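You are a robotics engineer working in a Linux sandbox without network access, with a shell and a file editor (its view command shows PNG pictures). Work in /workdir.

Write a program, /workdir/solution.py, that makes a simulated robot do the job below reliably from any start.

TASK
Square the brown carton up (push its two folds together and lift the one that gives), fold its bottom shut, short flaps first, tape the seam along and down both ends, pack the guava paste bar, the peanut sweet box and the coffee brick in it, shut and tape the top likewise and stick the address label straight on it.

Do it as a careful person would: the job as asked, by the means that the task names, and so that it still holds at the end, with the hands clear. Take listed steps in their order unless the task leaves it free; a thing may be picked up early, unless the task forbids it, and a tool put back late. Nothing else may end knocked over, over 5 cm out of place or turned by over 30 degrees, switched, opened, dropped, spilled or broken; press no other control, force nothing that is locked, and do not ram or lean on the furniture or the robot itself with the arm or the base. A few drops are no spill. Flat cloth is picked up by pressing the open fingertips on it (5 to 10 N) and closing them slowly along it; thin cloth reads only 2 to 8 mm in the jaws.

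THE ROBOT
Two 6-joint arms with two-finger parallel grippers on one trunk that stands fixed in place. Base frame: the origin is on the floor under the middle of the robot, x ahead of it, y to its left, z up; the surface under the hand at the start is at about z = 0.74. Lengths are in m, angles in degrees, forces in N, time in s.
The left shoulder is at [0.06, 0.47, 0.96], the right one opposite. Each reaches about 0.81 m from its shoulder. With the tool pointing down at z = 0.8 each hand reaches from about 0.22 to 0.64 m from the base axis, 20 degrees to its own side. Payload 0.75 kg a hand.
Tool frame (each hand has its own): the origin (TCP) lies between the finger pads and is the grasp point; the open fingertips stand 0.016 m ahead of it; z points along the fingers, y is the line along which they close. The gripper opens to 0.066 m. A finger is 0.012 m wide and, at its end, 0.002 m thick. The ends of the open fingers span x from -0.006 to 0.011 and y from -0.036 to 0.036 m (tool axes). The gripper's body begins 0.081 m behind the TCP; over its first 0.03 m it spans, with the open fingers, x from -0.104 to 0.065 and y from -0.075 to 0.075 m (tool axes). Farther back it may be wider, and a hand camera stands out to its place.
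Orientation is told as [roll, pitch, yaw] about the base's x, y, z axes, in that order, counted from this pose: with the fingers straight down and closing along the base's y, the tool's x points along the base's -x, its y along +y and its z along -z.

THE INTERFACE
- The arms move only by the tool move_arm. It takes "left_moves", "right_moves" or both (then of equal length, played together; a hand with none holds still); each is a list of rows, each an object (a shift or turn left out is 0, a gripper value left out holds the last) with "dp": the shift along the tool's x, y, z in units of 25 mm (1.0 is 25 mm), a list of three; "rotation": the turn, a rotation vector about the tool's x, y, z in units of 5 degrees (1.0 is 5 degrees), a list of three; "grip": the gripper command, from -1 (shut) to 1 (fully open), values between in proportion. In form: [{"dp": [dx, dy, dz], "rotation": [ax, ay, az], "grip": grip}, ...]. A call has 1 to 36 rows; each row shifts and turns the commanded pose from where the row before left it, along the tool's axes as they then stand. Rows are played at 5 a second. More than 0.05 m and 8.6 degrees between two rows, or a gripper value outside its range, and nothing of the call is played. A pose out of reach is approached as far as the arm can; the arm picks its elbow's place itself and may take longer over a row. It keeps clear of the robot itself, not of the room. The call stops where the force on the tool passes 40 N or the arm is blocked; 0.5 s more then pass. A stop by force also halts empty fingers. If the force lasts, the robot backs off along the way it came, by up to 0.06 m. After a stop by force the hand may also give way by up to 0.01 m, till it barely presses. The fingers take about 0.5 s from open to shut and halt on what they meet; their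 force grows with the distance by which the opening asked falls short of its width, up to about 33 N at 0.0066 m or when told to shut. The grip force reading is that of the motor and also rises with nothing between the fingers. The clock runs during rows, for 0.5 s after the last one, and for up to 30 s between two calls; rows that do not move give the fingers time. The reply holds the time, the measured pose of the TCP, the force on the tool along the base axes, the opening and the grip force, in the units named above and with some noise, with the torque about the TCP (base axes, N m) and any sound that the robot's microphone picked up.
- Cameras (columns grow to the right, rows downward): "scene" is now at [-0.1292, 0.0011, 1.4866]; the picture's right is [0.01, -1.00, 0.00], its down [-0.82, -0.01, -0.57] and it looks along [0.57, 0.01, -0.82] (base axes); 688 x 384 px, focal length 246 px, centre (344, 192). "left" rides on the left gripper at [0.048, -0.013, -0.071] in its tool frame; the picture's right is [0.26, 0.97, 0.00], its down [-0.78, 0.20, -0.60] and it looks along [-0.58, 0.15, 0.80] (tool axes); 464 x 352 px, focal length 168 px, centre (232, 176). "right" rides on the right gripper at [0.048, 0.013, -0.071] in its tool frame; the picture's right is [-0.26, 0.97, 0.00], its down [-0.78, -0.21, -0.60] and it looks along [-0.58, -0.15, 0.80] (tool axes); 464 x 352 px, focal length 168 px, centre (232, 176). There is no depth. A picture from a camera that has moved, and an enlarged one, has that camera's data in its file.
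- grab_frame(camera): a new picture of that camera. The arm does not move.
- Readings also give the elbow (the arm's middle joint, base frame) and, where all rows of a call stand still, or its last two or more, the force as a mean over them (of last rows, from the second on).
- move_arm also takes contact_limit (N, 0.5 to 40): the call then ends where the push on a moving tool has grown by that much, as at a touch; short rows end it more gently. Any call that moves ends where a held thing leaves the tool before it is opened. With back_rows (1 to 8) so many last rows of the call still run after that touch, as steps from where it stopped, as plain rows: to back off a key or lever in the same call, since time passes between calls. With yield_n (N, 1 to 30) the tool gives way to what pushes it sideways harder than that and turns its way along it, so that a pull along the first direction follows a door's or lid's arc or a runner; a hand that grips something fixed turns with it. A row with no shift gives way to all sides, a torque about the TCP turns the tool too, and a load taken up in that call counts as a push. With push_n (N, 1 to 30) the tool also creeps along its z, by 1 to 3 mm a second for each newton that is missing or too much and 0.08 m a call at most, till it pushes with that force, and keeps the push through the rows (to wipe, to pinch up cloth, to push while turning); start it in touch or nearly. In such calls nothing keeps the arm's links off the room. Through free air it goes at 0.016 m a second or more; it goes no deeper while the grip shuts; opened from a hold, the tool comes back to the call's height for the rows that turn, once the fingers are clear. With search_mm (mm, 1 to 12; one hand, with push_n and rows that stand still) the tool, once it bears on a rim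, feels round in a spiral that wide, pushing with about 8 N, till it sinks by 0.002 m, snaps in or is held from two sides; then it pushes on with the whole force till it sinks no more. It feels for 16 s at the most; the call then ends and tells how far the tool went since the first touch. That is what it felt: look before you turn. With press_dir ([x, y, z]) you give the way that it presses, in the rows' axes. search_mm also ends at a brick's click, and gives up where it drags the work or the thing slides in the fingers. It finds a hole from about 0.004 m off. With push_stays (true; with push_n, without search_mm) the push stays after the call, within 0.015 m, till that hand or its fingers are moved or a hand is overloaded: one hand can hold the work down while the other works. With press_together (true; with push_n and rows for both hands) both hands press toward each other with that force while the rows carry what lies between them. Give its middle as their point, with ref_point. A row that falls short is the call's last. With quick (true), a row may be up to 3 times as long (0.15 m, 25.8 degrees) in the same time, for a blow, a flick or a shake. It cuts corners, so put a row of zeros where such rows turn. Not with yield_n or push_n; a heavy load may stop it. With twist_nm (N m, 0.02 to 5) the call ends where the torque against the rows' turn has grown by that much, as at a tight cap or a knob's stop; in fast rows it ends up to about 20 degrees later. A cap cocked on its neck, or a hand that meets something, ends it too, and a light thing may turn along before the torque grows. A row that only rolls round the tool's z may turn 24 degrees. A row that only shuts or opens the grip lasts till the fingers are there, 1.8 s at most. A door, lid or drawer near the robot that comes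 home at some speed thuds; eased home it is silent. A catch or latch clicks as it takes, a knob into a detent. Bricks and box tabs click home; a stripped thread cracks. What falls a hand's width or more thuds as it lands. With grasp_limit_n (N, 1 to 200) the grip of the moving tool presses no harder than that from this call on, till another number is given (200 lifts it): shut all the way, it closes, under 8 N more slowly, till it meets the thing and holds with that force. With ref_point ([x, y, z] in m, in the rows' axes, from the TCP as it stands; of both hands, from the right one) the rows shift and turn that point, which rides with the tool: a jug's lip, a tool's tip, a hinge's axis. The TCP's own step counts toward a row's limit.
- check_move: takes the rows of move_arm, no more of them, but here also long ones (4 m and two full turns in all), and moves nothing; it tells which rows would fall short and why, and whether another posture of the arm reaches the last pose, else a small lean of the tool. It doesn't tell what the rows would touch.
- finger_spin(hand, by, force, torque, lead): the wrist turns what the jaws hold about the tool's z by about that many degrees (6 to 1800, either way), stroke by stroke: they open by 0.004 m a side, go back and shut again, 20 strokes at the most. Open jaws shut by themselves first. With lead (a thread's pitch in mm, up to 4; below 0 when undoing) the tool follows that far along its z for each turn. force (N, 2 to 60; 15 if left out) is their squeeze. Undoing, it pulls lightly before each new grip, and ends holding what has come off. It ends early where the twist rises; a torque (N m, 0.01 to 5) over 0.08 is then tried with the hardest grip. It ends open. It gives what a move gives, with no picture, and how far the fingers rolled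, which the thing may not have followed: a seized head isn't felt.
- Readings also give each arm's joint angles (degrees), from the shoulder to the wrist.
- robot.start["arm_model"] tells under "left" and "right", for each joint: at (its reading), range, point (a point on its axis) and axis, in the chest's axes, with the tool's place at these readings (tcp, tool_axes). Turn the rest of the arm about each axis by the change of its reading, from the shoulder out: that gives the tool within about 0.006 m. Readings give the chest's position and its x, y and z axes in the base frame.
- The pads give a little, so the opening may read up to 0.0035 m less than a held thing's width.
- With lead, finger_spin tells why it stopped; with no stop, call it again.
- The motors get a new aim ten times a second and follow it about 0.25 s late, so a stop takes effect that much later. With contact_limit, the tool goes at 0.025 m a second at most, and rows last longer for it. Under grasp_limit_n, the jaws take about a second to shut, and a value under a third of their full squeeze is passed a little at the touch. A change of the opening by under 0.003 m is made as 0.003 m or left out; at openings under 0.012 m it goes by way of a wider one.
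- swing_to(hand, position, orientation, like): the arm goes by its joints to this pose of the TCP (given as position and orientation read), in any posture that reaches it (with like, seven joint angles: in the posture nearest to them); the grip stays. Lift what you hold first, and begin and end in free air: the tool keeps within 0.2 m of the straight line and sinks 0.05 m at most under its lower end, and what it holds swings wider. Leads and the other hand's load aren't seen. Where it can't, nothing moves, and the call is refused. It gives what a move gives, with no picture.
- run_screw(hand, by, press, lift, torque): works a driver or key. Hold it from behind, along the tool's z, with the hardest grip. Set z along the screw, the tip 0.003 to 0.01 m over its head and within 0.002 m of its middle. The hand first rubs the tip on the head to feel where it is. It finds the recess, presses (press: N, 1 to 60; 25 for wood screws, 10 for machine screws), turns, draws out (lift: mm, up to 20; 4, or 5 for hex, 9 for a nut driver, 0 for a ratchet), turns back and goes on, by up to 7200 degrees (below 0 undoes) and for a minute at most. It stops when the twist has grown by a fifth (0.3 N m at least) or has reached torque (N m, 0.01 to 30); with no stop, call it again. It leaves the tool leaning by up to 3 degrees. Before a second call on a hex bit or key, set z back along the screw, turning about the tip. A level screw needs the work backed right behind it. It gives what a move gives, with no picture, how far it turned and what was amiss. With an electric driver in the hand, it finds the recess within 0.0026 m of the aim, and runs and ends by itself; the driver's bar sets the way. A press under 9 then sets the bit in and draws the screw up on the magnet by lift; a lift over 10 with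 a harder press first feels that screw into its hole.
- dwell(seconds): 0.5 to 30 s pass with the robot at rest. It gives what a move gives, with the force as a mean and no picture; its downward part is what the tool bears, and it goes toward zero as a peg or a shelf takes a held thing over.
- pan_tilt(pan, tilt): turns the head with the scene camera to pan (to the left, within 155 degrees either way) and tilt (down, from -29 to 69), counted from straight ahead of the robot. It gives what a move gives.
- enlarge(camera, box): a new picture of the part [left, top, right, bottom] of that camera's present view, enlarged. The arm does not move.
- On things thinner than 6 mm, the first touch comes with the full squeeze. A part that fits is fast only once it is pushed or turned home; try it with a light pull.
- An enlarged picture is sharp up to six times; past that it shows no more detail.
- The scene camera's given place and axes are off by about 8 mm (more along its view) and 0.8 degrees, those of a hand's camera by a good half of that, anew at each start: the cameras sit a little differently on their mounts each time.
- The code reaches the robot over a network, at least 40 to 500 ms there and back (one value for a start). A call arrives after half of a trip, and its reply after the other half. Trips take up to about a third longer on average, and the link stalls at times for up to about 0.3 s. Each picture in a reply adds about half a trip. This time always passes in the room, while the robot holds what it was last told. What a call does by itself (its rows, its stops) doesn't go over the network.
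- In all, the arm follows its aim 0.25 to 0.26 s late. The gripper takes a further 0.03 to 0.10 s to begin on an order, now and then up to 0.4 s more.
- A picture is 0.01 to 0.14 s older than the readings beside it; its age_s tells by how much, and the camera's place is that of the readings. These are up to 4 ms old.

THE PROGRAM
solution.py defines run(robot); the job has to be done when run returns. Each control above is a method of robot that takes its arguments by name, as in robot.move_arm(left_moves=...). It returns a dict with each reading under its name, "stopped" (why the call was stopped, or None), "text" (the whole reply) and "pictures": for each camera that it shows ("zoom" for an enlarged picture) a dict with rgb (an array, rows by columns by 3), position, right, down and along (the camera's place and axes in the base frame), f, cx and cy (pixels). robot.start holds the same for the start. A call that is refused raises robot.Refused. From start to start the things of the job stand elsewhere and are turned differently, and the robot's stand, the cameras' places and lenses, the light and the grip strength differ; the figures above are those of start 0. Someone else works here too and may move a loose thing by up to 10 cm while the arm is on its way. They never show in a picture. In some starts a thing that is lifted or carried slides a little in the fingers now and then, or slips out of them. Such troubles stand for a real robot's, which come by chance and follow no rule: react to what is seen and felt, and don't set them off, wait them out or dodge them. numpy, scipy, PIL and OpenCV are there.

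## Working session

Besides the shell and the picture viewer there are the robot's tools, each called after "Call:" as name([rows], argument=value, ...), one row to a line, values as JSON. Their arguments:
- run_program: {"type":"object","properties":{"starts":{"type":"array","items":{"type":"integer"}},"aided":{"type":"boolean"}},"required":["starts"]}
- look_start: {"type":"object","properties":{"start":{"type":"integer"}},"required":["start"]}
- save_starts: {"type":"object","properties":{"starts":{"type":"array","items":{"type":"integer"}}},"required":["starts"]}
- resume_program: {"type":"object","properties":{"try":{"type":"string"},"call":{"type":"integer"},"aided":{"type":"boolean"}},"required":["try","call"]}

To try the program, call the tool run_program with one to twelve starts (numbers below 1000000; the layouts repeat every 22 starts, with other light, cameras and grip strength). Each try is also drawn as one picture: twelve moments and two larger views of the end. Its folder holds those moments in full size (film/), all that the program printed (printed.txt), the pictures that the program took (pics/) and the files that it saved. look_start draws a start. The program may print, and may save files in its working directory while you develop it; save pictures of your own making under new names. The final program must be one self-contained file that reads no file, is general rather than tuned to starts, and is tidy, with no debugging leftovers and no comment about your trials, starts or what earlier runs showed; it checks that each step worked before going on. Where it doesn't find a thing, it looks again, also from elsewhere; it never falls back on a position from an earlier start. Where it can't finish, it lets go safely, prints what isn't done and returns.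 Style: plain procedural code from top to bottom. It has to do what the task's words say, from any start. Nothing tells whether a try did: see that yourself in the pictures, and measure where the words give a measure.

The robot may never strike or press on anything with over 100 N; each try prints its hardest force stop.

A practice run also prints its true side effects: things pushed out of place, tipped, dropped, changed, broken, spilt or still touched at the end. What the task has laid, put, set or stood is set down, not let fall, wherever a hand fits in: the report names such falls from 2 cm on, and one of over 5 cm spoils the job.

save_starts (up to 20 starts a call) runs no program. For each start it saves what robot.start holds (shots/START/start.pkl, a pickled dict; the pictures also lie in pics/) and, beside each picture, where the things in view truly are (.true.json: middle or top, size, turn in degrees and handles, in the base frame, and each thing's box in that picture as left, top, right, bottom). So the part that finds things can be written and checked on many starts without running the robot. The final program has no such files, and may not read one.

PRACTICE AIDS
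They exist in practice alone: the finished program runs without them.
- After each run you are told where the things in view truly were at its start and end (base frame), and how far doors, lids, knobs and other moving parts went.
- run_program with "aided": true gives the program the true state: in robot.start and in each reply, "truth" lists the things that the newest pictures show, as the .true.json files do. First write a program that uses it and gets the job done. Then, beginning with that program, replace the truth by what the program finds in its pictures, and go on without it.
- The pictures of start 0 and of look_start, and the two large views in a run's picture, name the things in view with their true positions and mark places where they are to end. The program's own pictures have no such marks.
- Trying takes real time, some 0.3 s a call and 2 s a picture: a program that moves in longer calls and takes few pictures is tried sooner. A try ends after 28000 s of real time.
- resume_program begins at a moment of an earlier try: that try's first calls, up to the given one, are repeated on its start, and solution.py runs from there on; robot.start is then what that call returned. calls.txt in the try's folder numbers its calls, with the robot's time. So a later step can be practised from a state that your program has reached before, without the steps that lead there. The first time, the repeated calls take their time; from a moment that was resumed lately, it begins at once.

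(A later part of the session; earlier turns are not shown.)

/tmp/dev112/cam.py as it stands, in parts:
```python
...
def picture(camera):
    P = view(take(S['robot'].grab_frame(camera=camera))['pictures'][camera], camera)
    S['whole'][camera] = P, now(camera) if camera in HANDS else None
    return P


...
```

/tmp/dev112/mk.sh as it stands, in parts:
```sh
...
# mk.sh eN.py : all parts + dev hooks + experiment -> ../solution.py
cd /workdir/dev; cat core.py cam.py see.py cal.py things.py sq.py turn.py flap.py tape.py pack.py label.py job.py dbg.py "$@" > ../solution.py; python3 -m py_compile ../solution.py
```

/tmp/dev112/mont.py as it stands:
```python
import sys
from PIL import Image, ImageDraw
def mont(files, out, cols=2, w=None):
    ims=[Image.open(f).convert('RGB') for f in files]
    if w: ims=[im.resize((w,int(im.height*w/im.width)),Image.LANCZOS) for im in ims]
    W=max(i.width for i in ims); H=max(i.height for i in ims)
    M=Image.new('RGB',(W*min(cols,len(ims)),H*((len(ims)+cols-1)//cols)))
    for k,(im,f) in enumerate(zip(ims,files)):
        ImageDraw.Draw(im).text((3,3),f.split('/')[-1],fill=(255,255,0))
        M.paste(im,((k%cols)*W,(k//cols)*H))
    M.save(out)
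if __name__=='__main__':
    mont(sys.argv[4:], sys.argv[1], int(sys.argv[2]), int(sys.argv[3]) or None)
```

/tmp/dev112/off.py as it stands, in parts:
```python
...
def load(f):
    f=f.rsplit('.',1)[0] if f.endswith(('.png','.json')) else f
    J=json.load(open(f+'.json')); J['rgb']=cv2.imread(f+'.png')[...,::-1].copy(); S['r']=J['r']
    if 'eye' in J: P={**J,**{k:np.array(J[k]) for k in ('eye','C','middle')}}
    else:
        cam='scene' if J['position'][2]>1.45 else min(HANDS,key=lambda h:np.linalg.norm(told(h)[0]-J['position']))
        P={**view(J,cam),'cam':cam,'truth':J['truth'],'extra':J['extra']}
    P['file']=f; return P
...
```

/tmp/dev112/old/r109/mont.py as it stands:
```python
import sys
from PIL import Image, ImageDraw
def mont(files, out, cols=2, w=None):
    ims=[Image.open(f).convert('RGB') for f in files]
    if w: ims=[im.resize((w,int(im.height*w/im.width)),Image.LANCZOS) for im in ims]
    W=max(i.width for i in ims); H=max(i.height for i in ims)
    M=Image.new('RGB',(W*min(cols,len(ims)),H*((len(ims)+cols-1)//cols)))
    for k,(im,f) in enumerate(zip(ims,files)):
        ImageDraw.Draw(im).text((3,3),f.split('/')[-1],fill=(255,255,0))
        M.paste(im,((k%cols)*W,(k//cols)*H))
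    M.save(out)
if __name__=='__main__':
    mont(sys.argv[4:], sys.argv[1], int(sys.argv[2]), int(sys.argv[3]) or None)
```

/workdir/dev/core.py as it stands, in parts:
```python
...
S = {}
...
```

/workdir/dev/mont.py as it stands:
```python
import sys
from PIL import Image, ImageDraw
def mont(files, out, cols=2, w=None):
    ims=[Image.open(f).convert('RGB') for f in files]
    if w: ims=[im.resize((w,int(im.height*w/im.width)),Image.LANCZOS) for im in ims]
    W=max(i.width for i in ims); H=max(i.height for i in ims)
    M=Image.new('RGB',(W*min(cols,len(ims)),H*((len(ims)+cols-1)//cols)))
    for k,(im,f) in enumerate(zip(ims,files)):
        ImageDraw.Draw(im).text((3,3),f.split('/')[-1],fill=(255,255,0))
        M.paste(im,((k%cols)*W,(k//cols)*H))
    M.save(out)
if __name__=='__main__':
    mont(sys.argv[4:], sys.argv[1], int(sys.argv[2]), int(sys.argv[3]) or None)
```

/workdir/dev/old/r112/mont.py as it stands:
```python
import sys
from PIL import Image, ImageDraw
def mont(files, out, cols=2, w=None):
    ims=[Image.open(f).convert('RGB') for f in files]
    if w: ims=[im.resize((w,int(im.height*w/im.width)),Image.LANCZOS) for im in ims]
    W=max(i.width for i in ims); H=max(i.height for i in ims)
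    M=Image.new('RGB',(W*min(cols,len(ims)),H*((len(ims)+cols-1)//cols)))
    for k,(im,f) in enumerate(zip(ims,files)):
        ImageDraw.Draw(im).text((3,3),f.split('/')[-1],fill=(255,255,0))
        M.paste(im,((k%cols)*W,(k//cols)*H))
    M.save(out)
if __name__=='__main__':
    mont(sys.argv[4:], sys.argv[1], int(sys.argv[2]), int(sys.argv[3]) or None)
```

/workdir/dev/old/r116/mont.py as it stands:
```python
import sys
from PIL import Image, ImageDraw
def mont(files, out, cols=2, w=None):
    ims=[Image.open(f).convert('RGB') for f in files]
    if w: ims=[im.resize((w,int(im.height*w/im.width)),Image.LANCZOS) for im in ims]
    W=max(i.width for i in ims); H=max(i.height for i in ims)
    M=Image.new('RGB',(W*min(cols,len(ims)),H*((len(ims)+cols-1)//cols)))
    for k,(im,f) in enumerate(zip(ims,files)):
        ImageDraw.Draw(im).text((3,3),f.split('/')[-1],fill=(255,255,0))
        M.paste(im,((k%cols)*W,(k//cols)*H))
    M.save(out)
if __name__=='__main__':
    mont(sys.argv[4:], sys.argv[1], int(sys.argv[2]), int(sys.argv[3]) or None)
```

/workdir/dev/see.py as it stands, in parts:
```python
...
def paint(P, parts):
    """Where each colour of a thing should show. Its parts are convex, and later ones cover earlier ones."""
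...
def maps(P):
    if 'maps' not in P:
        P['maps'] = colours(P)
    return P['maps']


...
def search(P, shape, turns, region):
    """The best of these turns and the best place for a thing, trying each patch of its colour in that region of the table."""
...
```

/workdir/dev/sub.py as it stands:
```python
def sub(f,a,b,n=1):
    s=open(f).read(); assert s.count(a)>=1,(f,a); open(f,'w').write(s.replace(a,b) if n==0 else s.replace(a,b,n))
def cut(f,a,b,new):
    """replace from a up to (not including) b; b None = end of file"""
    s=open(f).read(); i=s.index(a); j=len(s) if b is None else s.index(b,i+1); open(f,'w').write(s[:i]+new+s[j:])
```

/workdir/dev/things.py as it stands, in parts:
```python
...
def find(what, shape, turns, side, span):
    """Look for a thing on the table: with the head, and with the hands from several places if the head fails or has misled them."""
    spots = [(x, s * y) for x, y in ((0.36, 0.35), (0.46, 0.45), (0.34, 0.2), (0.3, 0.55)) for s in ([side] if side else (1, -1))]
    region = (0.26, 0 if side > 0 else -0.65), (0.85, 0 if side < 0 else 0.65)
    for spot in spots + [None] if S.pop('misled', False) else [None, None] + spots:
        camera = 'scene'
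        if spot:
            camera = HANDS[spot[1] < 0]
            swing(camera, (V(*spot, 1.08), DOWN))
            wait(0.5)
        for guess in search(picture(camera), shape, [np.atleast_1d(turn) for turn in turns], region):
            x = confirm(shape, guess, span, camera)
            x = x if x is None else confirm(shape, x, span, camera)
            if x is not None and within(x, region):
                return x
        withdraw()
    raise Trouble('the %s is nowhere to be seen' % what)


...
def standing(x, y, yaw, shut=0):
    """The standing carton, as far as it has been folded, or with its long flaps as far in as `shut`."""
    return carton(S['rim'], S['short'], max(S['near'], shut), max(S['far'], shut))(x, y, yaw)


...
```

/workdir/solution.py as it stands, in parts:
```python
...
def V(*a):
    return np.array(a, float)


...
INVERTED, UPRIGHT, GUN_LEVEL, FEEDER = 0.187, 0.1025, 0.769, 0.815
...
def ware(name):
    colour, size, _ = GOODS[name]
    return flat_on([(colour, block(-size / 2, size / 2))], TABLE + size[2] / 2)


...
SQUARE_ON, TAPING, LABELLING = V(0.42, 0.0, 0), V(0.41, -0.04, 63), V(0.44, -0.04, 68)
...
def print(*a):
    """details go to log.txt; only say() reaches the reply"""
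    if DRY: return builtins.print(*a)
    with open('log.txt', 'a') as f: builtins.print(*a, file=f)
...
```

```bash
cd /workdir/dev; python3 - <<'E'
from sub import *
sub('things.py', """        for guess in search(picture(camera), shape, [np.atleast_1d(turn) for turn in turns], region):
""", """        P = picture(camera)
        if side and 'carton' in S:  # shaded card would pass for orange
            maps(P)['orange'][cv2.dilate(paint(P, standing(*S['carton']))['brown'], np.ones((13, 13))) > 0] = 0
        for guess in search(P, shape, [np.atleast_1d(turn) for turn in turns], region):
""")
E
ls /workdir; ls -d /workdir/*/147_start1003 /workdir/147_start1003 2>/dev/null; cat lg.sh; cat final.py; cat mk.sh
```

```text
__pycache__
dev
pics
runs
shots
solution.py
start0
/workdir/runs/147_start1003
#!/bin/bash
# lg.sh run start first [last]: log of these steps, without the routine sightings
awk -v a="$3" -v b="${4:-99}" '/^STEP/{k=$2} k>=a&&k<=b' /workdir/runs/$1_start$2/log.txt | grep -v '^sightings' | grep -vE 'seen.*moved \[ *-?[0-3] +-?[0-3] +-?[0-2]( +-?[0-2])?\] vis (0.[6-9]|1).*col (0.9|1)' | sed 's/  */ /g' | cut -c1-${W:-170}
"""parts -> tidy ../solution.py (dev hooks stripped)"""
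import re, ast, sys, builtins, symtable
PARTS='core cam see cal things sq turn flap tape pack label job'.split()
HOOK=r"(?:sh|snap|tell|seen|keep|rolled|sighted|fitted|calibrated)"
HEAD='''"""Square a flat carton up, shut and tape its bottom, pack three wares in it, shut and tape its top, and label it.

Lengths are in metres, angles in degrees and forces in newtons, all in the robot's base frame unless told otherwise.
A pose is a pair (position, axes). S holds what is known about the arms and the state of the work.
Each step checks its result and raises Trouble if it failed; it is then begun again from a fresh look.
"""
'''
out=[]
for line in ''.join(open(p+'.py').read() for p in PARTS).split('\n'):
    if re.match(r"\s*(note|said|check_reach|failed)\(", line): continue
    m=re.search(r"; (?:e>0.04 and |x is None or )?"+HOOK+r"\(", line)
    if m: line=line[:m.start()]
    out.append(line)
src=HEAD+'\n'.join(out)
src=src.replace("        except Trouble as trouble:\n            withdraw()","        except Trouble:\n            withdraw()")
open('../solution.py','w').write(src)
# scan: unused names
tree=ast.parse(src)
loads=lambda n:{x.id for x in ast.walk(n) if isinstance(x,ast.Name) and isinstance(x.ctx,ast.Load)}
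stores=lambda n:{x.id for x in ast.walk(n) if isinstance(x,ast.Name) and isinstance(x.ctx,ast.Store)}|{x.arg for x in ast.walk(n) if isinstance(x,ast.arg)}|{x.name for x in ast.walk(n) if isinstance(x,(ast.FunctionDef,ast.ClassDef,ast.ExceptHandler)) and x.name}|{(a.asname or a.name) for x in ast.walk(n) if isinstance(x,(ast.Import,ast.ImportFrom)) for a in x.names}
tops=set()
for n in tree.body: tops|={n.name} if isinstance(n,(ast.FunctionDef,ast.ClassDef)) else stores(n)
print('unused', sorted(tops-loads(tree)))
for n in tree.body:
    if isinstance(n,ast.FunctionDef):
        u=stores(n)-loads(n)-{n.name,'_'}; m=loads(n)-stores(n)-tops-set(dir(builtins))
        if u or m: print(n.name,'unused',u,'undefined',m)
print('semicolons',[i+1 for i,l in enumerate(src.split('\n')) if '; ' in l and '"""' not in l and '#' not in l])
print(len(src.split('\n')),'lines, longest',max(map(len,src.split('\n'))))
#!/bin/bash
# mk.sh eN.py : all parts + dev hooks + experiment -> ../solution.py
cd /workdir/dev; cat core.py cam.py see.py cal.py things.py sq.py turn.py flap.py tape.py pack.py label.py job.py dbg.py "$@" > ../solution.py; python3 -m py_compile ../solution.py
```

```bash
cd /workdir/dev; cat turn.py flap.py label.py
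```

```text
# ---------------------------------------------------------------- standing the carton up, moving it and turning it over

SQUARE_ON, TAPING, LABELLING = V(0.42, 0.0, 0), V(0.41, -0.04, 63), V(0.44, -0.04, 68)


def tip_up(x):
    """Take the lying carton between level hands and stand it on its top flaps."""
    def hands(t, gap, reach=0.1235):
        pitch, yaw = 90 * t, x[2] * (1 - t)
        a, v = np.radians(pitch), along(yaw + 90)
        middle = c + t * (MIDDLE - c) + (0.136 * np.sin(a) + 0.0885 * np.cos(a) + gap) * Z
        point, up = middle + rot(v, pitch) @ (0.04 * Z) + 0.0022 * (x[3] - 90) * v, -rot(v, pitch - 45) @ Z
        return {h: tip(point + SIDE[h] * reach * v, frame(-SIDE[h] * v, np.cross(-SIDE[h] * v, up))) for h in HANDS}
    def clamped(*way, **options):
        move(**{h: [hands(*w)[h] for w in way] for h in HANDS}, push_n=10, press_together=True,
             push={h: -10 * SIDE[h] * along(x[2] * (1 - way[-1][0]) + 90) for h in HANDS}, **options); sh('clamp',*HANDS,a=True)
        require(0.26 < np.linalg.norm(now('left')[0] - now('right')[0]) < 0.295, 'the carton is not between the hands')
    c = V(*x[:2], TABLE)
    for h in HANDS:
        swing(h, hands(0, 0.17, 0.22)[h], V(0, 0, 0, SIDE[h] * 80, 0, 0))
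    move(**hands(0, 0.03, 0.165), grips=both(0.8))
    stays(tube, x, 0.8, trust=400)
    move(**hands(0, 0, 0.145), speed=0.05, hold=1)
    learn(*HANDS)
    move(**hands(0, 0, 0.128), speed=0.04, hold=1)
    clamped((0, 0), speed=0.005, hold=8)
    clamped((0, 0.025), speed=0.04)
    clamped(*[(k / 6, 0.025) for k in range(1, 7)], speed=0.06, turn=25); snap('stand')
    clamped((1, -0.002), speed=0.03, hold=2)
    for h in HANDS:
        settle(h, -10 * SIDE[h] * Y)
    move(**{h: back(now(h), 0.015) for h in HANDS}, push=both(0 * Z), speed=0.02)
    move(**hands(1, 0.1, 0.26))
    S.update(carton=SQUARE_ON, rim=INVERTED, short=0, near=0, far=0)


def stand():
    if 'carton' not in S:
        tip_up(square())
    find_carton()


def cage(x, diagonal, out):
    """Both hands' open jaws round opposite corners of the carton; on diagonal 1 the left hand has the farther one."""
    poses = {}
    for h in HANDS:
        n, e = diagonal * SIDE[h] * along(x[2]), SIDE[h] * along(x[2] + 90)
        tilt, ease = (56, 0.2) if diagonal == SIDE[h] else (46, 0.3)
        azimuth = heading(-n - e) + 18 * diagonal - ease * x[2]
        corner, across = V(*x[:2], TABLE + 0.082) + (0.0885 + out) * n + (0.1235 + out) * e, along(azimuth + 90)
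        poses[h] = poke(corner - 0.033 * (abs(across @ n) * n + abs(across @ e) * e), azimuth, tilt)
    return poses


def drawn_back(poses, d):
    return {h: back(pose, d) for h, pose in poses.items()}


def stands_at(goal):
    m, yaw = find_carton()
    return np.linalg.norm((goal - m)[:2]) < 0.018 and abs(goal[2] - yaw) < 6


def carry(goal):
    """Slide and turn the standing carton to the goal, unless it is there. Returns its middle and turn."""
    def spare(diagonal):
        return min(margin(h, pose) for d in (0, 0.1) for h, pose in drawn_back(cage(start, diagonal, 0.01), d).items())
    for _ in range(5):
        if stands_at(goal):
            return carton_place()
        start = S['carton']
        diagonal = 1 if spare(1) > min(spare(-1), -3) else -1
        end = goal + np.clip(goal[2] - start[2], -5, 0) * Z if diagonal > 0 else V(0.405, 0, 6)
        for h, pose in drawn_back(cage(start, diagonal, 0.01), 0.1).items():
            swing(h, pose)
        move(**drawn_back(cage(start, diagonal, 0.01), 0.06), grips=both(1))
        carton_stays()
        move(**cage(start, diagonal, 0.01), speed=0.05)
        learn(*HANDS)
        move(**{h: [cage(x, diagonal, 0.004)[h] for x in np.linspace(start, end, 7)] for h in HANDS}, speed=0.06, hold=1)
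        S['carton'] = end
        arrive(*HANDS); sh('carried',*HANDS,a=True)
        move(**drawn_back(cage(end, diagonal, 0.01), 0.04))
        withdraw()
    raise Trouble('the carton does not go where it should')


def flip():
    """Turn the taped carton over about its diagonal, with open jaws wedged on two opposite corners."""
    def hands(middle, height, diagonal, turn, slant, out=0.0):
        poses = {}
        for h, roll in (('left', turn - 18), ('right', 180 - turn)):
            R = aim(diagonal + 90 * (1 + SIDE[h]), 90, roll) @ rot(Y, slant * np.sign(np.cos(np.radians(roll))))
            poses[h] = tip(middle + height * Z + SIDE[h] * (0.1226 + out) * along(diagonal), R)
        return poses
    def carried(*way, **options):
        move(**{h: [hands(*w)[h] for w in way] for h in HANDS}, push={h: -8.5 * SIDE[h] * along(way[-1][2]) for h in HANDS}, **options); sh('flip',*HANDS,a=True)
        require(abs((lag('left') - lag('right')) @ along(way[-1][2])) < 0.04, 'the carton is not between the hands')
    m, yaw = carry(TAPING)
    ready = hands(m, 0.105, yaw + 60, 0, 38, 0.012)
    for h, near in (('left', np.zeros(6)), ('right', V(0, 0, 0, 55, 0, 60))):
        swing(h, back(ready[h], 0.13), near)
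    move(**drawn_back(ready, 0.05), grips=both(1), speed=0.1)
    carton_stays()
    move(**ready, speed=0.04)
    learn(*HANDS)
    move(**hands(m, 0.105, yaw + 60, 0, 38, 0.003), speed=0.03)
    carried((m, 0.105, yaw + 60, 0, 38), hold=8); snap('caged')
    carried((m, 0.14, yaw + 60, 0, 34), speed=0.04)
    carried((MIDDLE, 0.2, 112, 0, 0), speed=0.06, turn=25)
    carried(*[(MIDDLE, 0.2, 112, a, 0) for a in range(30, 181, 30)], turn=30); snap('flipped')
    carried((MIDDLE, 0.12, 120, 180, 34), speed=0.06, turn=25)
    carried((MIDDLE, 0.08, 120, 180, 38), speed=0.03, hold=2)
    move(**hands(MIDDLE, 0.08, 120, 180, 38, 0.012), push=both(0 * Z), speed=0.01)
    withdraw()
    S.update(carton=SQUARE_ON, rim=UPRIGHT, short=0, near=0, far=0)
    find_carton()


# ---------------------------------------------------------------- flaps

JAMMED = 7


def fold_short():
    """Fold both short flaps in at once, so far that they stay down."""
    def hands(angle, lift=0.0):
        a = np.radians(angle)
        e, z = 0.122 - 0.048 * np.sin(a) + 0.005 * np.cos(a), rim - 0.003 + 0.048 * np.cos(a) + 0.005 * np.sin(a) + lift
        return {h: poke(m + aside[h] * X + SIDE[h] * e * t + z * Z, yaw - SIDE[h] * 90, np.interp(angle, (0, 90, 135), (55, 38, 26))) for h in HANDS}
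    def way(*angles):
        return {h: [hands(a)[h] for a in angles] for h in HANDS}
    (m, yaw), rim = carry(SQUARE_ON), S['rim']
    t, aside = along(yaw + 90), both(-0.004)
    for h, pose in hands(-40, 0.03).items():
        swing(h, back(pose, 0.08))
    move(**hands(-40, 0.03), grips=both(-1), grasp_limit_n=200)
    carton_stays()
    move(**hands(-18), speed=0.05)
    learn(*HANDS)
    move(**way(0, 15, 30, 45, 60), speed=0.06, push={h: -3 * SIDE[h] * t - 2 * Z for h in HANDS})
    for f in (5, 7, 9):
        move(**way(75, 90, 105), speed=0.06, push=both(-5 * Z))
        move(**way(120), speed=0.05, push={h: 2 * SIDE[h] * t - 5 * Z for h in HANDS})
        move(**way(138), speed=0.05, push={h: f * (0.7 * SIDE[h] * t - Z) for h in HANDS}, hold=4); sh('short',*HANDS,a=True)
        caught = [h for h in HANDS if lag(h)[2] < -0.013]
        if not caught or f == 9:
            break
        for h in caught:
            aside[h] += np.clip(lag(h)[0], -0.006, 0.006)
        move(**way(120, 100, 75), speed=0.08, push=both(-2 * Z))
    wait(6)
    folded = all(abs(lag(h)[2]) < 0.016 for h in HANDS)
    move(**way(120, 100, 80), speed=0.08, push=both(0 * Z))
    move(**drawn_back(S['goal'], 0.07)); sh('shorts',a=True)
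    withdraw()
    S['short'] = 80
    require(folded, 'the short flaps do not go down')


def start_long():
    """Bend the near long flap over the short ones, with open jaws astride its two ends. The outer fingers push it,
    and the inner ones hold the short flaps down, well clear of the slit beside them, which would catch a fingertip."""
    def astride(lean, gap, up=0.001, inset=0.088):
        turn = rot(along(yaw + 90), lean)
        middle = m - 0.068 * along(yaw) + S['rim'] * Z + turn @ (up * Z - gap / 2 * along(yaw))
        return {h: tip(middle + SIDE[h] * inset * along(yaw + 90), turn @ aim(yaw - SIDE[h] * 90, 38)) for h in HANDS}
    def lean(angle, gap, *place, **options):
        move(**astride(angle, gap, *place), grips=both(gap / 0.033 - 1), **options); sh('lean%d'%angle,*HANDS,a=True)
    m, yaw = carry(SQUARE_ON)
    for h, pose in astride(S['near'], 0.044, 0.12, 0.21).items():
        swing(h, pose, V(0, 0, 0, -60 * SIDE[h], 0, 0))
    lean(S['near'], 0.044, 0.06, 0.15)
    carton_stays()
    lean(S['near'], 0.044, 0.026, 0.095, speed=0.06)
    learn(*HANDS)
    lean(S['near'], 0.031, speed=0.03, push=both(-4 * Z))
    lean(54, 0.031, turn=20)
    lean(54, 0.012, hold=18)
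    S['near'] = 26
    lean(54, 0.044, speed=0.05, hold=2, push=both(0 * Z))
    lean(35, 0.044, 0.03, 0.1, speed=0.05)
    lean(30, 0.044, 0.07, 0.17, speed=0.08)
    withdraw()


def fold_long():
    """Fold both long flaps in at once, pushing as hard as it takes. Over the goods the short flaps stay high, so the near one leads."""
    def turn(h, angle):
        return rot(along(yaw + 90), -SIDE[h] * np.interp(angle, (0, 60, 90), (0.8 * first[h], 60, 90)))
    def inward(h, angle):
        return turn(h, angle) @ (-SIDE[h] * along(yaw))
    def hands(angle, out=0.0):
        return {h: poke(m + SIDE[h] * 0.087 * along(yaw) + S['rim'] * Z + np.interp(angle, (45, 90), (0.073, 0.062)) * turn(h, angle) @ Z
                        - (0.005 + out) * inward(h, angle), azimuth, 55) for h, azimuth in zip(HANDS, (-100, 88))}
    def folds(angle):
        nonlocal f
        for _ in range(4):
            move(**hands(angle), speed=0.03, hold=1, push={h: f * inward(h, angle) for h in HANDS}); sh('fold%d f%.0f'%(angle,f),*HANDS,a=True)
            short = sum(lag(h) @ inward(h, angle) for h in HANDS)
            f = np.clip(f + np.clip(short / sum(give(h, inward(h, angle)) for h in HANDS), -3, 4), 3, 20)
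            if short < 0.012:
                return True
    if S['near'] == JAMMED or S['near'] == 0 and S['rim'] == UPRIGHT:
        start_long()
    (m, yaw), first, f = carry(TAPING), {'left': S['far'], 'right': S['near']}, 4
    for h, pose in drawn_back(hands(0, 0.05), 0.08).items():
        swing(h, pose)
    move(**hands(0, 0.04), grips=both(-1))
    carton_stays()
    move(**hands(0, 0.013), speed=0.05)
    learn(*HANDS)
    S['near'] = JAMMED
    require(all(folds(angle) for angle in (12, 22, 30, 38)), 'the long flaps jam on the short ones')
    S.update(near=20, far=20)
    require(all(folds(angle) for angle in (48, 60, 75)), 'the long flaps are stuck')
    move(**hands(90), speed=0.03, push=both(-max(f, 10) * Z), hold=30); sh('fold90',*HANDS,a=True)
    folded = all(-0.018 < lag(h)[2] < 0.007 for h in HANDS)
    move(**{h: [hands(a, 0.003)[h] for a in (75, 60, 45, 30)] for h in HANDS}, speed=0.06, push=both(0 * Z))
    withdraw(); sh('longs',a=True)
    require(folded, 'a long flap got away from its finger')
    S.update(near=52, far=52)


# ---------------------------------------------------------------- the label

PEELING, LAYING = V(0, 0, 0, -90, 0, 90), V(0, 0, 0, 50, 0, 90)


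def label_pose(c, yaw, skew, e, z, slant):
    """The right hand's fingertips, e from the near end of a label at c and z over it, when the label slants down from them."""
    point = c + (e - 0.057) * along(yaw) - 0.012 * along(yaw + 90) + z * Z
    return tip(point, rot(Z, yaw) @ rot(Y, slant) @ rot(Z, skew) @ frame(X, Z))


def label_place():
    """The middle and turn that the label is to have: on the carton's right flap, along the seam."""
    m, yaw = carton_place()
    return m - 0.042 * along(yaw) + (UPRIGHT + 0.002) * Z, yaw - 90


def peel_label():
    """Pinch the label's free end and peel it off its feeder."""
    def spare(skew):
        poses = [label_pose(c, x[2], skew, *w) for w in ((-0.03, 0.04, 18), (0.013, 0.006, 18), (0.033, 0.1, 28), (0.033, 0.17, 25))]
        return min(min(margin('right', pose, PEELING), abs(joints('right', pose, PEELING)[4]) - 10) for pose in poses) - 0.2 * abs(skew - 50)
    def at(*w):
        return label_pose(c, x[2], skew, *w)
    x = find('label', flat_on(LABEL, FEEDER), range(-60, 61, 15), -1, 0.5)
    c = V(*x[:2], FEEDER)
    skew = max(range(25, 76, 5), key=spare); tell('skew', skew, spare(skew))
    swing('right', back(at(0, 0.03, 18), 0.06), PEELING)
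    go('right', back(at(0.013, 0.006, 18), 0.05), grip=0.1, speed=0.05)
    arrive('right')
    stays(flat_on(LABEL, FEEDER), x, 0.5)
    go('right', at(0.013, 0.006, 18), speed=0.04, hold=1)
    grip('right', -1, grasp_limit_n=200); sh('shut','right'); snap('pinch',c,0.35)
    S['taken']['right'], S['skew'] = (S['goal']['right'], S['q']['right']), skew
    go('right', [at(*w) for w in ((0.015, 0.02, 22), (0.022, 0.04, 27), (0.033, 0.065, 28), (0.033, 0.1, 28))], speed=0.04)
    go('right', at(0.033, 0.17, 25), speed=0.08); snap('peeled',c+0.1*Z,0.4)
    if confirm(flat_on(LABEL, FEEDER), x, 0.5) is not None:
        del S['taken']['right']
        raise Trouble('the label is still on its feeder')


def label_on_carton():
    """The middle and turn of the label that lies on the carton."""
    find_carton()
    c, yaw = label_place()
    x = confirm(flat_on(LABEL, c[2]), V(*c[:2], yaw), 0.5); x is None or tell('label', (x - V(*c[:2], yaw)) * (1000, 1000, 1)); snap('label',c,0.4)
    require(x is not None and np.linalg.norm(x[:2] - c[:2]) < 0.04, 'the label is not on the carton')
    require(abs(x[2] - yaw) < 10, 'the label does not lie straight')
    return V(*x[:2], c[2]), x[2]


def lay_label():
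    """Set the label's far end on the carton, lower the rest after it, and hold it down while the gluey fingers let go."""
    def at(*w):
        return label_pose(c, yaw, S['skew'], *w)
    def anchor(z):
        return poke(c + 0.02 * along(yaw) + z * Z, yaw - 80, 50)
    if 'right' not in S['taken']:
        carry(LABELLING)
        peel_label()
    find_carton()
    c, yaw = label_place()
    glide({'right': joints('right', at(0.03, 0.13, 25), LAYING)})
    go('right', at(0.03, 0.09, 25), speed=0.05)
    arrive('right'); snap('over',c+0.05*Z,0.4)
    carton_stays()
    for a, slant in ((48, 30), (42, 30), (36, 28), (28, 26), (20, 24), (12, 22), (6, 22)):
        go('right', at(0.114 - 0.1 * np.cos(np.radians(a)), 0.1 * np.sin(np.radians(a)), slant), speed=0.03, hold=1)
    swing('left', back(anchor(0.06), 0.1)); snap('down',c,0.4)
    go('left', anchor(0.03), grip=0)
    learn('left')
    go('left', anchor(0.004), speed=0.04, push=-5 * Z)
    press('left', 8); sh('anchored',*HANDS); snap('anchored',c,0.4)
    grip('right', -0.4)
    del S['taken']['right']
    go('right', back(S['goal']['right'], 0.04), speed=0.02); sh('off',*HANDS); snap('off',c,0.4)
    shift('right', 0.13 * Z)
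    go('left', anchor(0.04), speed=0.05, push=0 * Z)
    withdraw()


def press_label():
    """Dab the label down from end to end."""
    def fingers(e, z):
        return poke(c + e * along(yaw) + z * Z, yaw, 12)
    c, yaw = label_on_carton()
    swing('right', fingers(0.048, 0.1))
    go('right', fingers(0.048, 0.02), grip=0.3)
    arrive('right')
    for e in np.linspace(0.048, -0.048, 8):
        go('right', fingers(e, 0.014), speed=0.05)
        go('right', fingers(e, 0), speed=0.04, push=-7 * Z, hold=2); e>0.04 and sh('dab','right')
        go('right', fingers(e, 0.016), push=0 * Z)
    withdraw()
    label_on_carton()
```

```bash
cd /workdir/dev; W=200 ./lg.sh 147 1003 8 8 | head -50; ls /workdir/runs/147_start1003 | head -60; ls /workdir/runs/147_start1003/pics | grep png | tr '\n' ' '
```

```text
calls.txt
far12.pkl
far12.png
far5.pkl
far5.png
film
film.png
pics
printed.txt
solution.py
000_left.png 000_right.png 000_scene.png 005_left.png 006_right.png 007_scene.png 008_zoom.png 012_zoom.png 013_zoom.png 017_zoom.png 018_zoom.png 022_zoom.png 023_zoom.png 027_zoom.png 028_zoom.png 032_zoom.png 033_zoom.png 037_zoom.png 038_zoom.png 042_zoom.png 043_zoom.png 048_scene.png 049_zoom.png 050_zoom.png 051_scene.png 052_zoom.png 053_zoom.png 054_scene.png 055_zoom.png 056_zoom.png 057_scene.png 058_zoom.png 059_zoom.png 060_scene.png 061_zoom.png 062_zoom.png 067_zoom.png 082_scene.png 083_zoom.png 084_zoom.png 089_zoom.png 126_scene.png 127_zoom.png 128_zoom.png 129_scene.png 130_zoom.png 131_zoom.png 136_zoom.png 147_zoom.png 148_zoom.png 153_zoom.png 167_zoom.png 172_zoom.png 187_zoom.png 191_zoom.png 210_zoom.png 211_scene.png 212_zoom.png 213_zoom.png 216_zoom.png 223_zoom.png 227_zoom.png 232_zoom.png 233_zoom.png 234_right.png 235_zoom.png 291_scene.png 292_zoom.png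 293_zoom.png 294_zoom.png 295_zoom.png 298_right.png 299_zoom.png 303_zoom.png 307_zoom.png 325_zoom.png 326_zoom.png 327_scene.png 328_zoom.png 329_zoom.png 333_zoom.png 341_left.png 342_zoom.png 345_zoom.png 353_left.png 355_zoom.png 356_scene.png 357_zoom.png 358_zoom.png 362_zoom.png 363_zoom.png 367_zoom.png 370_left.png 371_zoom.png 372_zoom.png 376_zoom.png 381_zoom.png 385_zoom.png 397_zoom.png 400_left.png 401_zoom.png 402_zoom.png 409_zoom.png 413_zoom.png 427_zoom.png 428_scene.png 429_zoom.png 430_zoom.png 434_zoom.png 435_zoom.png 443_left.png 444_zoom.png 447_zoom.png 455_left.png 457_zoom.png 458_scene.png 459_zoom.png 460_zoom.png 464_zoom.png 472_left.png 473_zoom.png 476_zoom.png 484_left.png 486_zoom.png 490_zoom.png 506_zoom.png 510_zoom.png 524_zoom.png 528_zoom.png 542_zoom.png 546_zoom.png 564_zoom.png 565_scene.png 566_zoom.png 567_zoom.png 570_zoom.png 576_zoom.png 580_zoom.png 584_zoom.png 585_zoom.png 586_right.png 587_zoom.png 642_scene.png 643_zoom.png 644_zoom.png 645_zoom.png 646_zoom.png 649_right.png 650_zoom.png 654_zoom.png 658_zoom.png 668_zoom.png 669_scene.png 670_zoom.png 671_zoom.png 675_zoom.png 680_zoom.png 681_zoom.png 687_zoom.png 712_zoom.png 713_zoom.png 743_zoom.png 744_zoom.png awk: fatal: cannot open file `/workdir/runs/147_start1003/log.txt' for reading: No such file or directory
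```

```bash
cd /workdir/dev; cat dbg.py; cat all.py; cat res.sh
```

```text
import json
np.set_printoptions(precision=4, suppress=True, linewidth=200)
T = {}
HEARD=[]
def heard():
    h=','.join(HEARD); HEARD.clear(); return h and 'HEARD '+h
def note(r):
    S['calls'] = S.get('calls', -1) + 1
    if r.get('heard'): HEARD.append(r['heard'])
    for t in r.get('truth', []): T[t['name'].replace('brown carton ', '')] = dict(t, at=S['r']['clock'])
DRY=False
def expect(f):
    if not f(): raise SystemExit('expect')
def said(why):
    if 'reach' in why: print([(k,v) for k,v in S['r'].items() if 'reach' in k])
    print('  stop:', re.sub(r'stopped in |the force on the tool |; the commanded.*| by as much as was asked|\(the readings.*?\)', '', why))
def check_reach(h, pose, q):
    if margin(h, pose, q) < -3 and S.get('warned') != S['r']['clock']: print('  !reach', h, pose[0], q.round()); S['warned'] = S['r']['clock']
def tell(*a): print('  ',*[np.round(x,3) if isinstance(x,(np.ndarray,tuple)) else x for x in a])
def snap(name, p=(0.42, 0.0, 0.85), span=0.8, cam='scene'):
    if DRY: return
    if cam not in S['whole']: picture(cam)
    P = picture(cam) if (span is None or cam!='scene' and span==0.8) else close_up(V(*p), span, cam)
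    keep(name, P); return P
def preset(k):
    """calibration of start 4 or 5, for resumed experiments"""
    o,m=CAL[k]
    for h in HANDS: S['offset'][h]=V(*o[h]); adopt(h)
    for c in m: S['mount'][c]=V(*m[c])
    for c in m: picture(c)
CAL={4: ({'left': [0.9154, -0.2947, 0.1355, -1.8893, 1.3519, -1.3371], 'right': [-1.4699, -0.3031, -0.0953, 4.6031, 1.4582, 2.4503]}, {'left': [-0.0002, 0.0022, 0.0013, 0.2342, 0.349, -0.196], 'right': [0.0002, 0.0013, -0.0007, 0.2928, 0.0021, -0.0226], 'scene': [-0.0048, 0.0002, 0.019, 0.4811, -0.6196, -0.0441]}), 5: ({'left': [1.4463, -0.2844, 0.251, -2.6118, 0.3499, 1.3432], 'right': [-1.1647, 0.1252, -0.3412, 4.1278, -0.6461, -2.4669]}, {'left': [-0.0045, -0.0026, -0.007, 0.1322, -0.0987, 0.0588], 'right': [0.0012, -0.0038, -0.0025, 0.2167, -0.1618, -0.024], 'scene': [0.0064, -0.0045, -0.0021, 0.257, -0.6133, -0.7371]})}
def plain(v):
    if isinstance(v, dict): return {k: plain(x) for k, x in v.items()}
    if isinstance(v, (list, tuple)): return [plain(x) for x in v]
    return v.tolist() if isinstance(v, (np.ndarray, np.generic)) else v
def keep(name, P, **extra):
    if DRY: return
    S['n'] = S.get('n', 0) + 1
    cv2.imwrite('s%02d_%s.png' % (S['n'], name), P['rgb'][..., ::-1])
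    json.dump(plain({k: v for k, v in P.items() if k not in ('rgb','maps')} | {'truth': T, 'extra': extra, 'cal': [S['offset'],S['mount']], 'r': {k: v for k, v in S['r'].items() if k.startswith(('left', 'right', 'clock'))}}), open('s%02d_%s.json' % (S['n'], name), 'w'))
def sh(tag, *hs, a=False):
    t = ' '.join('|%s %s lag %s F%s' % (h[0], ' '.join('%.0f' % (1000*x) for x in now(h)[0]), ','.join('%.0f' % (1000*x) for x in lag(h)), ','.join('%.0f' % x for x in force(h))) + (' w%.1f' % (1000*width(h)) if 0.001 < width(h) < 0.064 else '') for h in hs)
    print('%s %.0fs %s %s %s' % (tag, S['r']['clock'], t, angles() if a else '', heard()))
def angles():
    if not T: return ''
    return ' '.join('%s=%.0f' % (''.join(w[0] for w in k.split()), t['now']) for k, t in sorted(T.items(), key=lambda kv: kv[0].split()[::-1]) if 'now' in t and t['at'] == S['r']['clock'] and abs(t['now']) > 2.5 and abs(t['now']-90) > 1.1 and k not in ('back wall','right wall')) + ''.join(' %s%s %s' % (k[:2], [round(1000*x) for x in T[k].get('top', T[k].get('centre'))], T[k].get('yaw','')) for k in ([k for k in ('inside','brown carton','back wall') if k in T and T[k]['at'] == S['r']['clock']][:1]))

import builtins, traceback
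def print(*a):
    """details go to log.txt; only say() reaches the reply"""
    if DRY: return builtins.print(*a)
    with open('log.txt', 'a') as f: builtins.print(*a, file=f)
def say(*a):
    print(*a)
    if not DRY: builtins.print(*a)
def seen(P, shape, guess, x, camera, visible, coloured, spilt, trust=0):
    parts = shape(*x); name = parts[-1][0].replace(' ','') + str(len(parts)); im = P['rgb'].copy()
    print('   %s %s %s %s moved %s vis %.2f col %.2f spilt %.2f' % ('seen stays' if trust else 'seen', name, camera, np.round(x * (1000, 1000, 1, 1)[:len(x)]).astype(int), np.round((x - guess) * (1000, 1000, 1, 1)[:len(x)]).astype(int), visible, coloured, spilt))
    if coloured < 0.9 or visible < 0.5 or trust and camera in HANDS:
        keep(('poor_' if coloured < 0.9 or visible < 0.5 else 'stays_') + name, P, guess=guess, x=x, outline=[[c, p] for c, p in parts])
def where(e):
    return ' '.join('%s:%d' % (f.name, f.lineno) for f in traceback.extract_tb(e.__traceback__) if f.name not in ('attempt', 'play', 'move', 'go', 'require', 'run', 'main', 'do_steps'))
def failed(step, trouble):
    say('TROUBLE #%d %.0fs %s | %s' % (S['calls'], S['r']['clock'], str(trouble)[:150], where(trouble))); sh('at', *HANDS); snap('trouble')
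    S['troubles'] = S.get('troubles', 0) + 1
    if S['troubles'] >= GIVE_UP and 'moved while' not in str(trouble): raise SystemExit('trouble')
GIVE_UP = 12
def calibrated(sightings):
    print('sightings', len(sightings), 'CAL', plain([{k: v.round(4) for k, v in S[n].items()} for n in ('offset', 'mount')]))
def fitted(pictures, parts):
    if DRY: return
    for P in pictures:
        im=P['rgb'].copy()
        for m in paint(P, parts).values(): cv2.drawContours(im, cv2.findContours(m, cv2.RETR_LIST, cv2.CHAIN_APPROX_NONE)[0], -1, (0, 255, 0), 1)
        keep('fit', {**P, 'rgb': im})
def rolled(w, m, yaw, rim, h=None):
    if DRY: return
    B = np.stack([along(yaw + 90), along(yaw), Z], 1); p, R = now('right'); f = lambda v: ','.join('%.0f' % x for x in v)
    print('   roll %.0f,%.0f,%.0f at %s F %s w%.1f %s' % (1000 * w[0], 1000 * w[1], w[2], f(1000 * (p + R @ S['gun'][0] - m - (rim + 0.002) * Z) @ B), f(force('right') @ B), 1000 * width('right'), heard()))
def do_steps(first, last=99):
    for k, (what, step, *args) in list(enumerate(STEPS))[first:last + 1]:
        print('STEP %d #%d %.0fs %s %s' % (k, S['calls'], S['r']['clock'], what, plain([S[k] for k in ('carton','rim','short','near','far','gun place') if k in S]))); S['step'] = k
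        attempt(step, *args)
    say('ALL DONE %.0fs' % S['r']['clock'])
def recall(run):
    """calibration from an earlier run's log, for resumed experiments"""
    CAL['x'] = eval(run); preset('x')
def run(robot):
    begin(robot)
    try: main(robot)
    except BaseException as e:
        say('ABORT step', S.get('step'), repr(e), '' if isinstance(e, SystemExit) else where(e))
def gun_truth():
    for cam in ('scene','right','left'):
        take(S['robot'].grab_frame(camera=cam)); t=T.get('red tape gun')
        if t and t['at']==S['r']['clock']: break
    else: print('  gun unseen')
    c=V(*t['centre'])
    if t['tilt']<2: return c, rot(Z,t['yaw'])
    G0=now('right')[1]@S['gun'][1]
    def res(v):
        G=Rot.from_rotvec(v).as_matrix()@G0
        return np.r_[(G@V(-0.0954,-0.0173,0)-(V(*t['handles'][0])-c))/0.001,(np.degrees(np.arccos(G[2,2]))-t['tilt'])/0.5,(np.degrees(v)@G0[:,0])/0.3]
    return c, Rot.from_rotvec(least_squares(res,np.zeros(3)).x).as_matrix()@G0
def box_now():
    t=T['brown carton']; ts=[T[k] for k in ('left wall','right wall','back wall') if k in T]
    if T['left wall']['at']==T.get('right wall',{'at':0})['at']>t['at']:
        a=[T[k] for k in ('left wall','right wall')]; m=(V(*a[0]['centre'])+V(*a[1]['centre']))/2; return V(m[0],m[1],TABLE), wrap(heading(V(*a[0]['centre'])-m)-90-45,180)+45
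    o=max(ts,key=lambda v:v['at']); yaw=wrap(t['yaw']+90-45,180)+45; c=V(*t['centre']); n=along(yaw)*np.sign((V(*o['centre'])-c)@along(yaw))
    return V(*(c+0.0867*n)[:2],TABLE), yaw
def gs(w,m,yaw,rim,h0=None):
    r0=S['r']; gs1(w,m,yaw,rim); S['r']={**S['r'],'heard':r0.get('heard','')}
def gs1(w,m,yaw,rim):
    """true roller in the box's axes; twist of the gun in the grip about its own handle, pivot and roller axes"""
    h=heard(); c,G=gun_truth(); mt,yt=box_now(); B=np.stack([along(yaw+90),along(yaw),Z],1); p,R=now('right'); f=lambda v:','.join('%.0f'%x for x in v)
    r=(c+G@ROLLER-mt-(rim+0.002)*Z)@np.stack([along(yt+90),along(yt),Z],1)
    print('   roll %.0f,%.0f,%.0f fk %s true %s psi%.0f axis %s twist %s F %s w%.1f box %s %s'%(1000*w[0],1000*w[1],w[2],f(1000*(p+R@S['gun'][0]-m-(rim+0.002)*Z)@B),f(1000*r),np.degrees(np.arctan2(-G[:,0]@B[:,0],-G[2,0])),f(np.degrees(V(G[:,2]@along(yt+90),G[2,2]))),f(rotvec(S['gun'][1].T@R.T@G)),f(force('right')@B),1000*width('right'),f([*(1000*(mt-m)@B)[:2],yt-yaw]),h))
def views(tag,m,yaw,rim):
    if DRY: return
    c,G=gun_truth(); box=box_now(); p,R=now('right'); ex=dict(gun=[c,G],box=box,seen=[m,yaw],hand=[p,R],held=S['gun'],rim=rim)
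    keep(tag+'_scene',close_up(m+(rim+0.04)*Z-0.06*along(yaw+90),0.5),**ex)
    for h in HANDS: keep(tag+'_'+h,picture(h),**ex)
def force(h): return V(*S['r'][h + '_force'])
def sighted(m, yaw, rim):
    if DRY or not T: return
    c,G=gun_truth(); box=box_now(); P=close_up(roller()+0.03*along(yaw+90),0.25)
    keep('roller',P,gun=[c,G],box=box,seen=[m,yaw],fk=roller(),rim=rim); gs((0.06,0.012,0),m,yaw,rim)
def main(robot):
    do_steps(0)
#!/bin/bash
# res.sh 'python body' run:start:step ... : build a solution that resumes at the beginning of those steps
cd /workdir/dev; body="$1"; shift
python3 - "$body" "$@" > e_res.py <<'P'
import sys,re
print('RES=[')
for a in sys.argv[2:]:
    run,start,step=a.split(':'); log=open(f'../runs/{run}_start{start}/log.txt').read()
    cal=re.findall(r'CAL (.*)',log)[-1]; m=re.findall(r'STEP %s #(\d+) (\d+)s[^\[\n]*(\[.*\])?'%step,log)[0]
    print('(%s,%s,%r,%s),'%(m[1],step,cal,m[2])); print(f'{run}_start{start} call {m[0]} ({m[1]} s)',file=sys.stderr)
print(''']
def main(robot):
    t,step,cal,c=min(RES,key=lambda r:abs(r[0]-S['r']['clock'])); recall(cal); print('sightings CAL',cal); S['calls']=int(CALL) if 'CALL' in globals() else 0
    S.update(zip(('carton','rim','short','near','far','gun place'),[np.array(v) if isinstance(v,list) else v for v in c]))''')
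print('    '+sys.argv[1].replace('\n','\n    '))
P
./mk.sh $EXTRA e_res.py
```

```bash
cd /workdir/dev; R=/workdir/runs/147_start1003; python3 mont.py /tmp/m.png 3 460 $R/pics/356_scene.png $R/pics/363_zoom.png $R/pics/370_left.png $R/pics/371_zoom.png $R/pics/372_zoom.png $R/pics/376_zoom.png; cat $R/pics/370_left.json; head -c 1500 $R/printed.txt; grep -n "def run\|def say\|def print\|def calibrated" -A3 $R/solution.py | head -40
```

```text
{"position": [0.3078, 0.3394, 1.149], "right": [-0.2635, 0.963, 0.0564], "down": [0.7931, 0.183, 0.5809], "along": [0.5491, 0.1978, -0.812], "f": 167.9, "cx": 232.0, "cy": 176.0, "age_s": 0.036}RETRY pack ('peanut sweet box', 1) something was moved while the hand was on its way at 620.2
RETRY pack ('peanut sweet box', 1) something was moved while the hand was on its way at 639.4
STOP 684.3 stopped in row 2 (left hand): the force on the tool passed its limit at 40 N (the readings
RETRY pack ('peanut sweet box', 1) a move was cut short (stopped in row 2 (left hand): the force on the tool passed its limit at 40 N (the readings are from after the stop)) at 684.3
The carton is packed, taped and labelled.
1264:def run_tape():
1265-    """Roll a strip up the far wall, along the seam and down the near wall, and cut it there."""
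1266-    def at(e, z, lean, n=0.007):
1267-        return gun_pose(m + e * along(yaw + 90) + n * along(yaw) + (rim + 0.002 + z) * Z, yaw, lean)
--
1601:def run(robot):
1602-    begin(robot)
1603-    for k, (_, step, *args) in enumerate(STEPS):
1604-        try:
```

View /tmp/m.png

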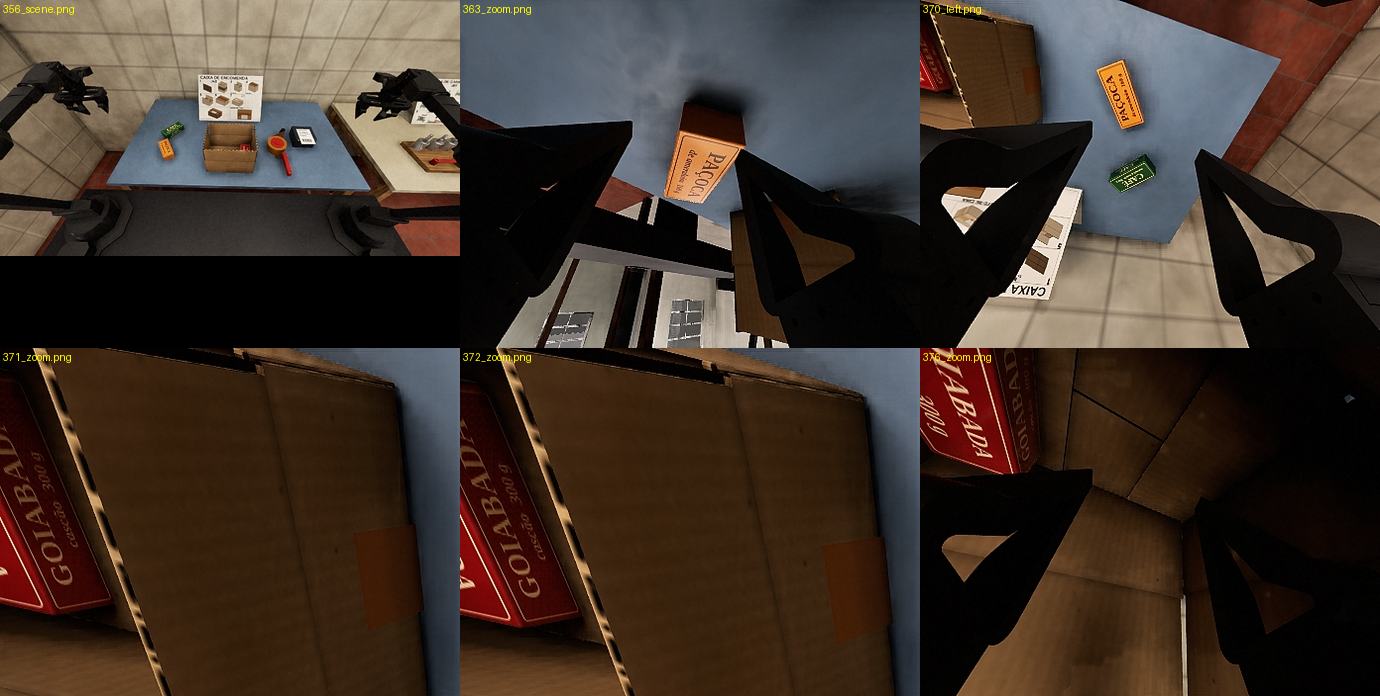

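```bash
cd /workdir/dev; python3 final.py; cat > k89.py <<'E'
import sys,json; sys.path.insert(0,'/workdir')
from solution import *
R='/workdir/runs/147_start1003/pics/370_left'
j=json.load(open(R+'.json')); rgb=cv2.imread(R+'.png')[...,::-1].copy()
S.update(carton=SQUARE_ON,rim=UPRIGHT,short=0,near=0,far=0)
for masked in (0,1):
    P={'rgb':rgb,'f':j['f'],'middle':V(j['cx'],j['cy'])-.5,'eye':V(*j['position']),'C':np.stack([j['right'],j['down'],j['along']],1)}
    if masked: maps(P)['orange'][cv2.dilate(paint(P, standing(*S['carton']))['brown'], np.ones((13, 13))) > 0] = 0
    print(masked, search(P, ware('peanut sweet box'), [np.atleast_1d(t) for t in range(0,180,15)], ((0.26,0),(0.85,0.65))))
E
python3 k89.py; grep -nE "\b(tell|keep|sh|snap|seen|rolled)\(" ../solution.py
```

```text
unused ['run']
semicolons [5]
1621 lines, longest 163
0 [array([ 0.39786259,  0.06972034, 15.        ])]
1 [array([ 0.38456908,  0.31931707, 30.        ])]
```

```bash
cd /workdir/dev; mkdir -p old/f151; cp ../solution.py core.py cam.py see.py cal.py things.py sq.py turn.py flap.py tape.py pack.py label.py job.py old/f151/; python3 -m py_compile ../solution.py
```

```text
(no output)
```

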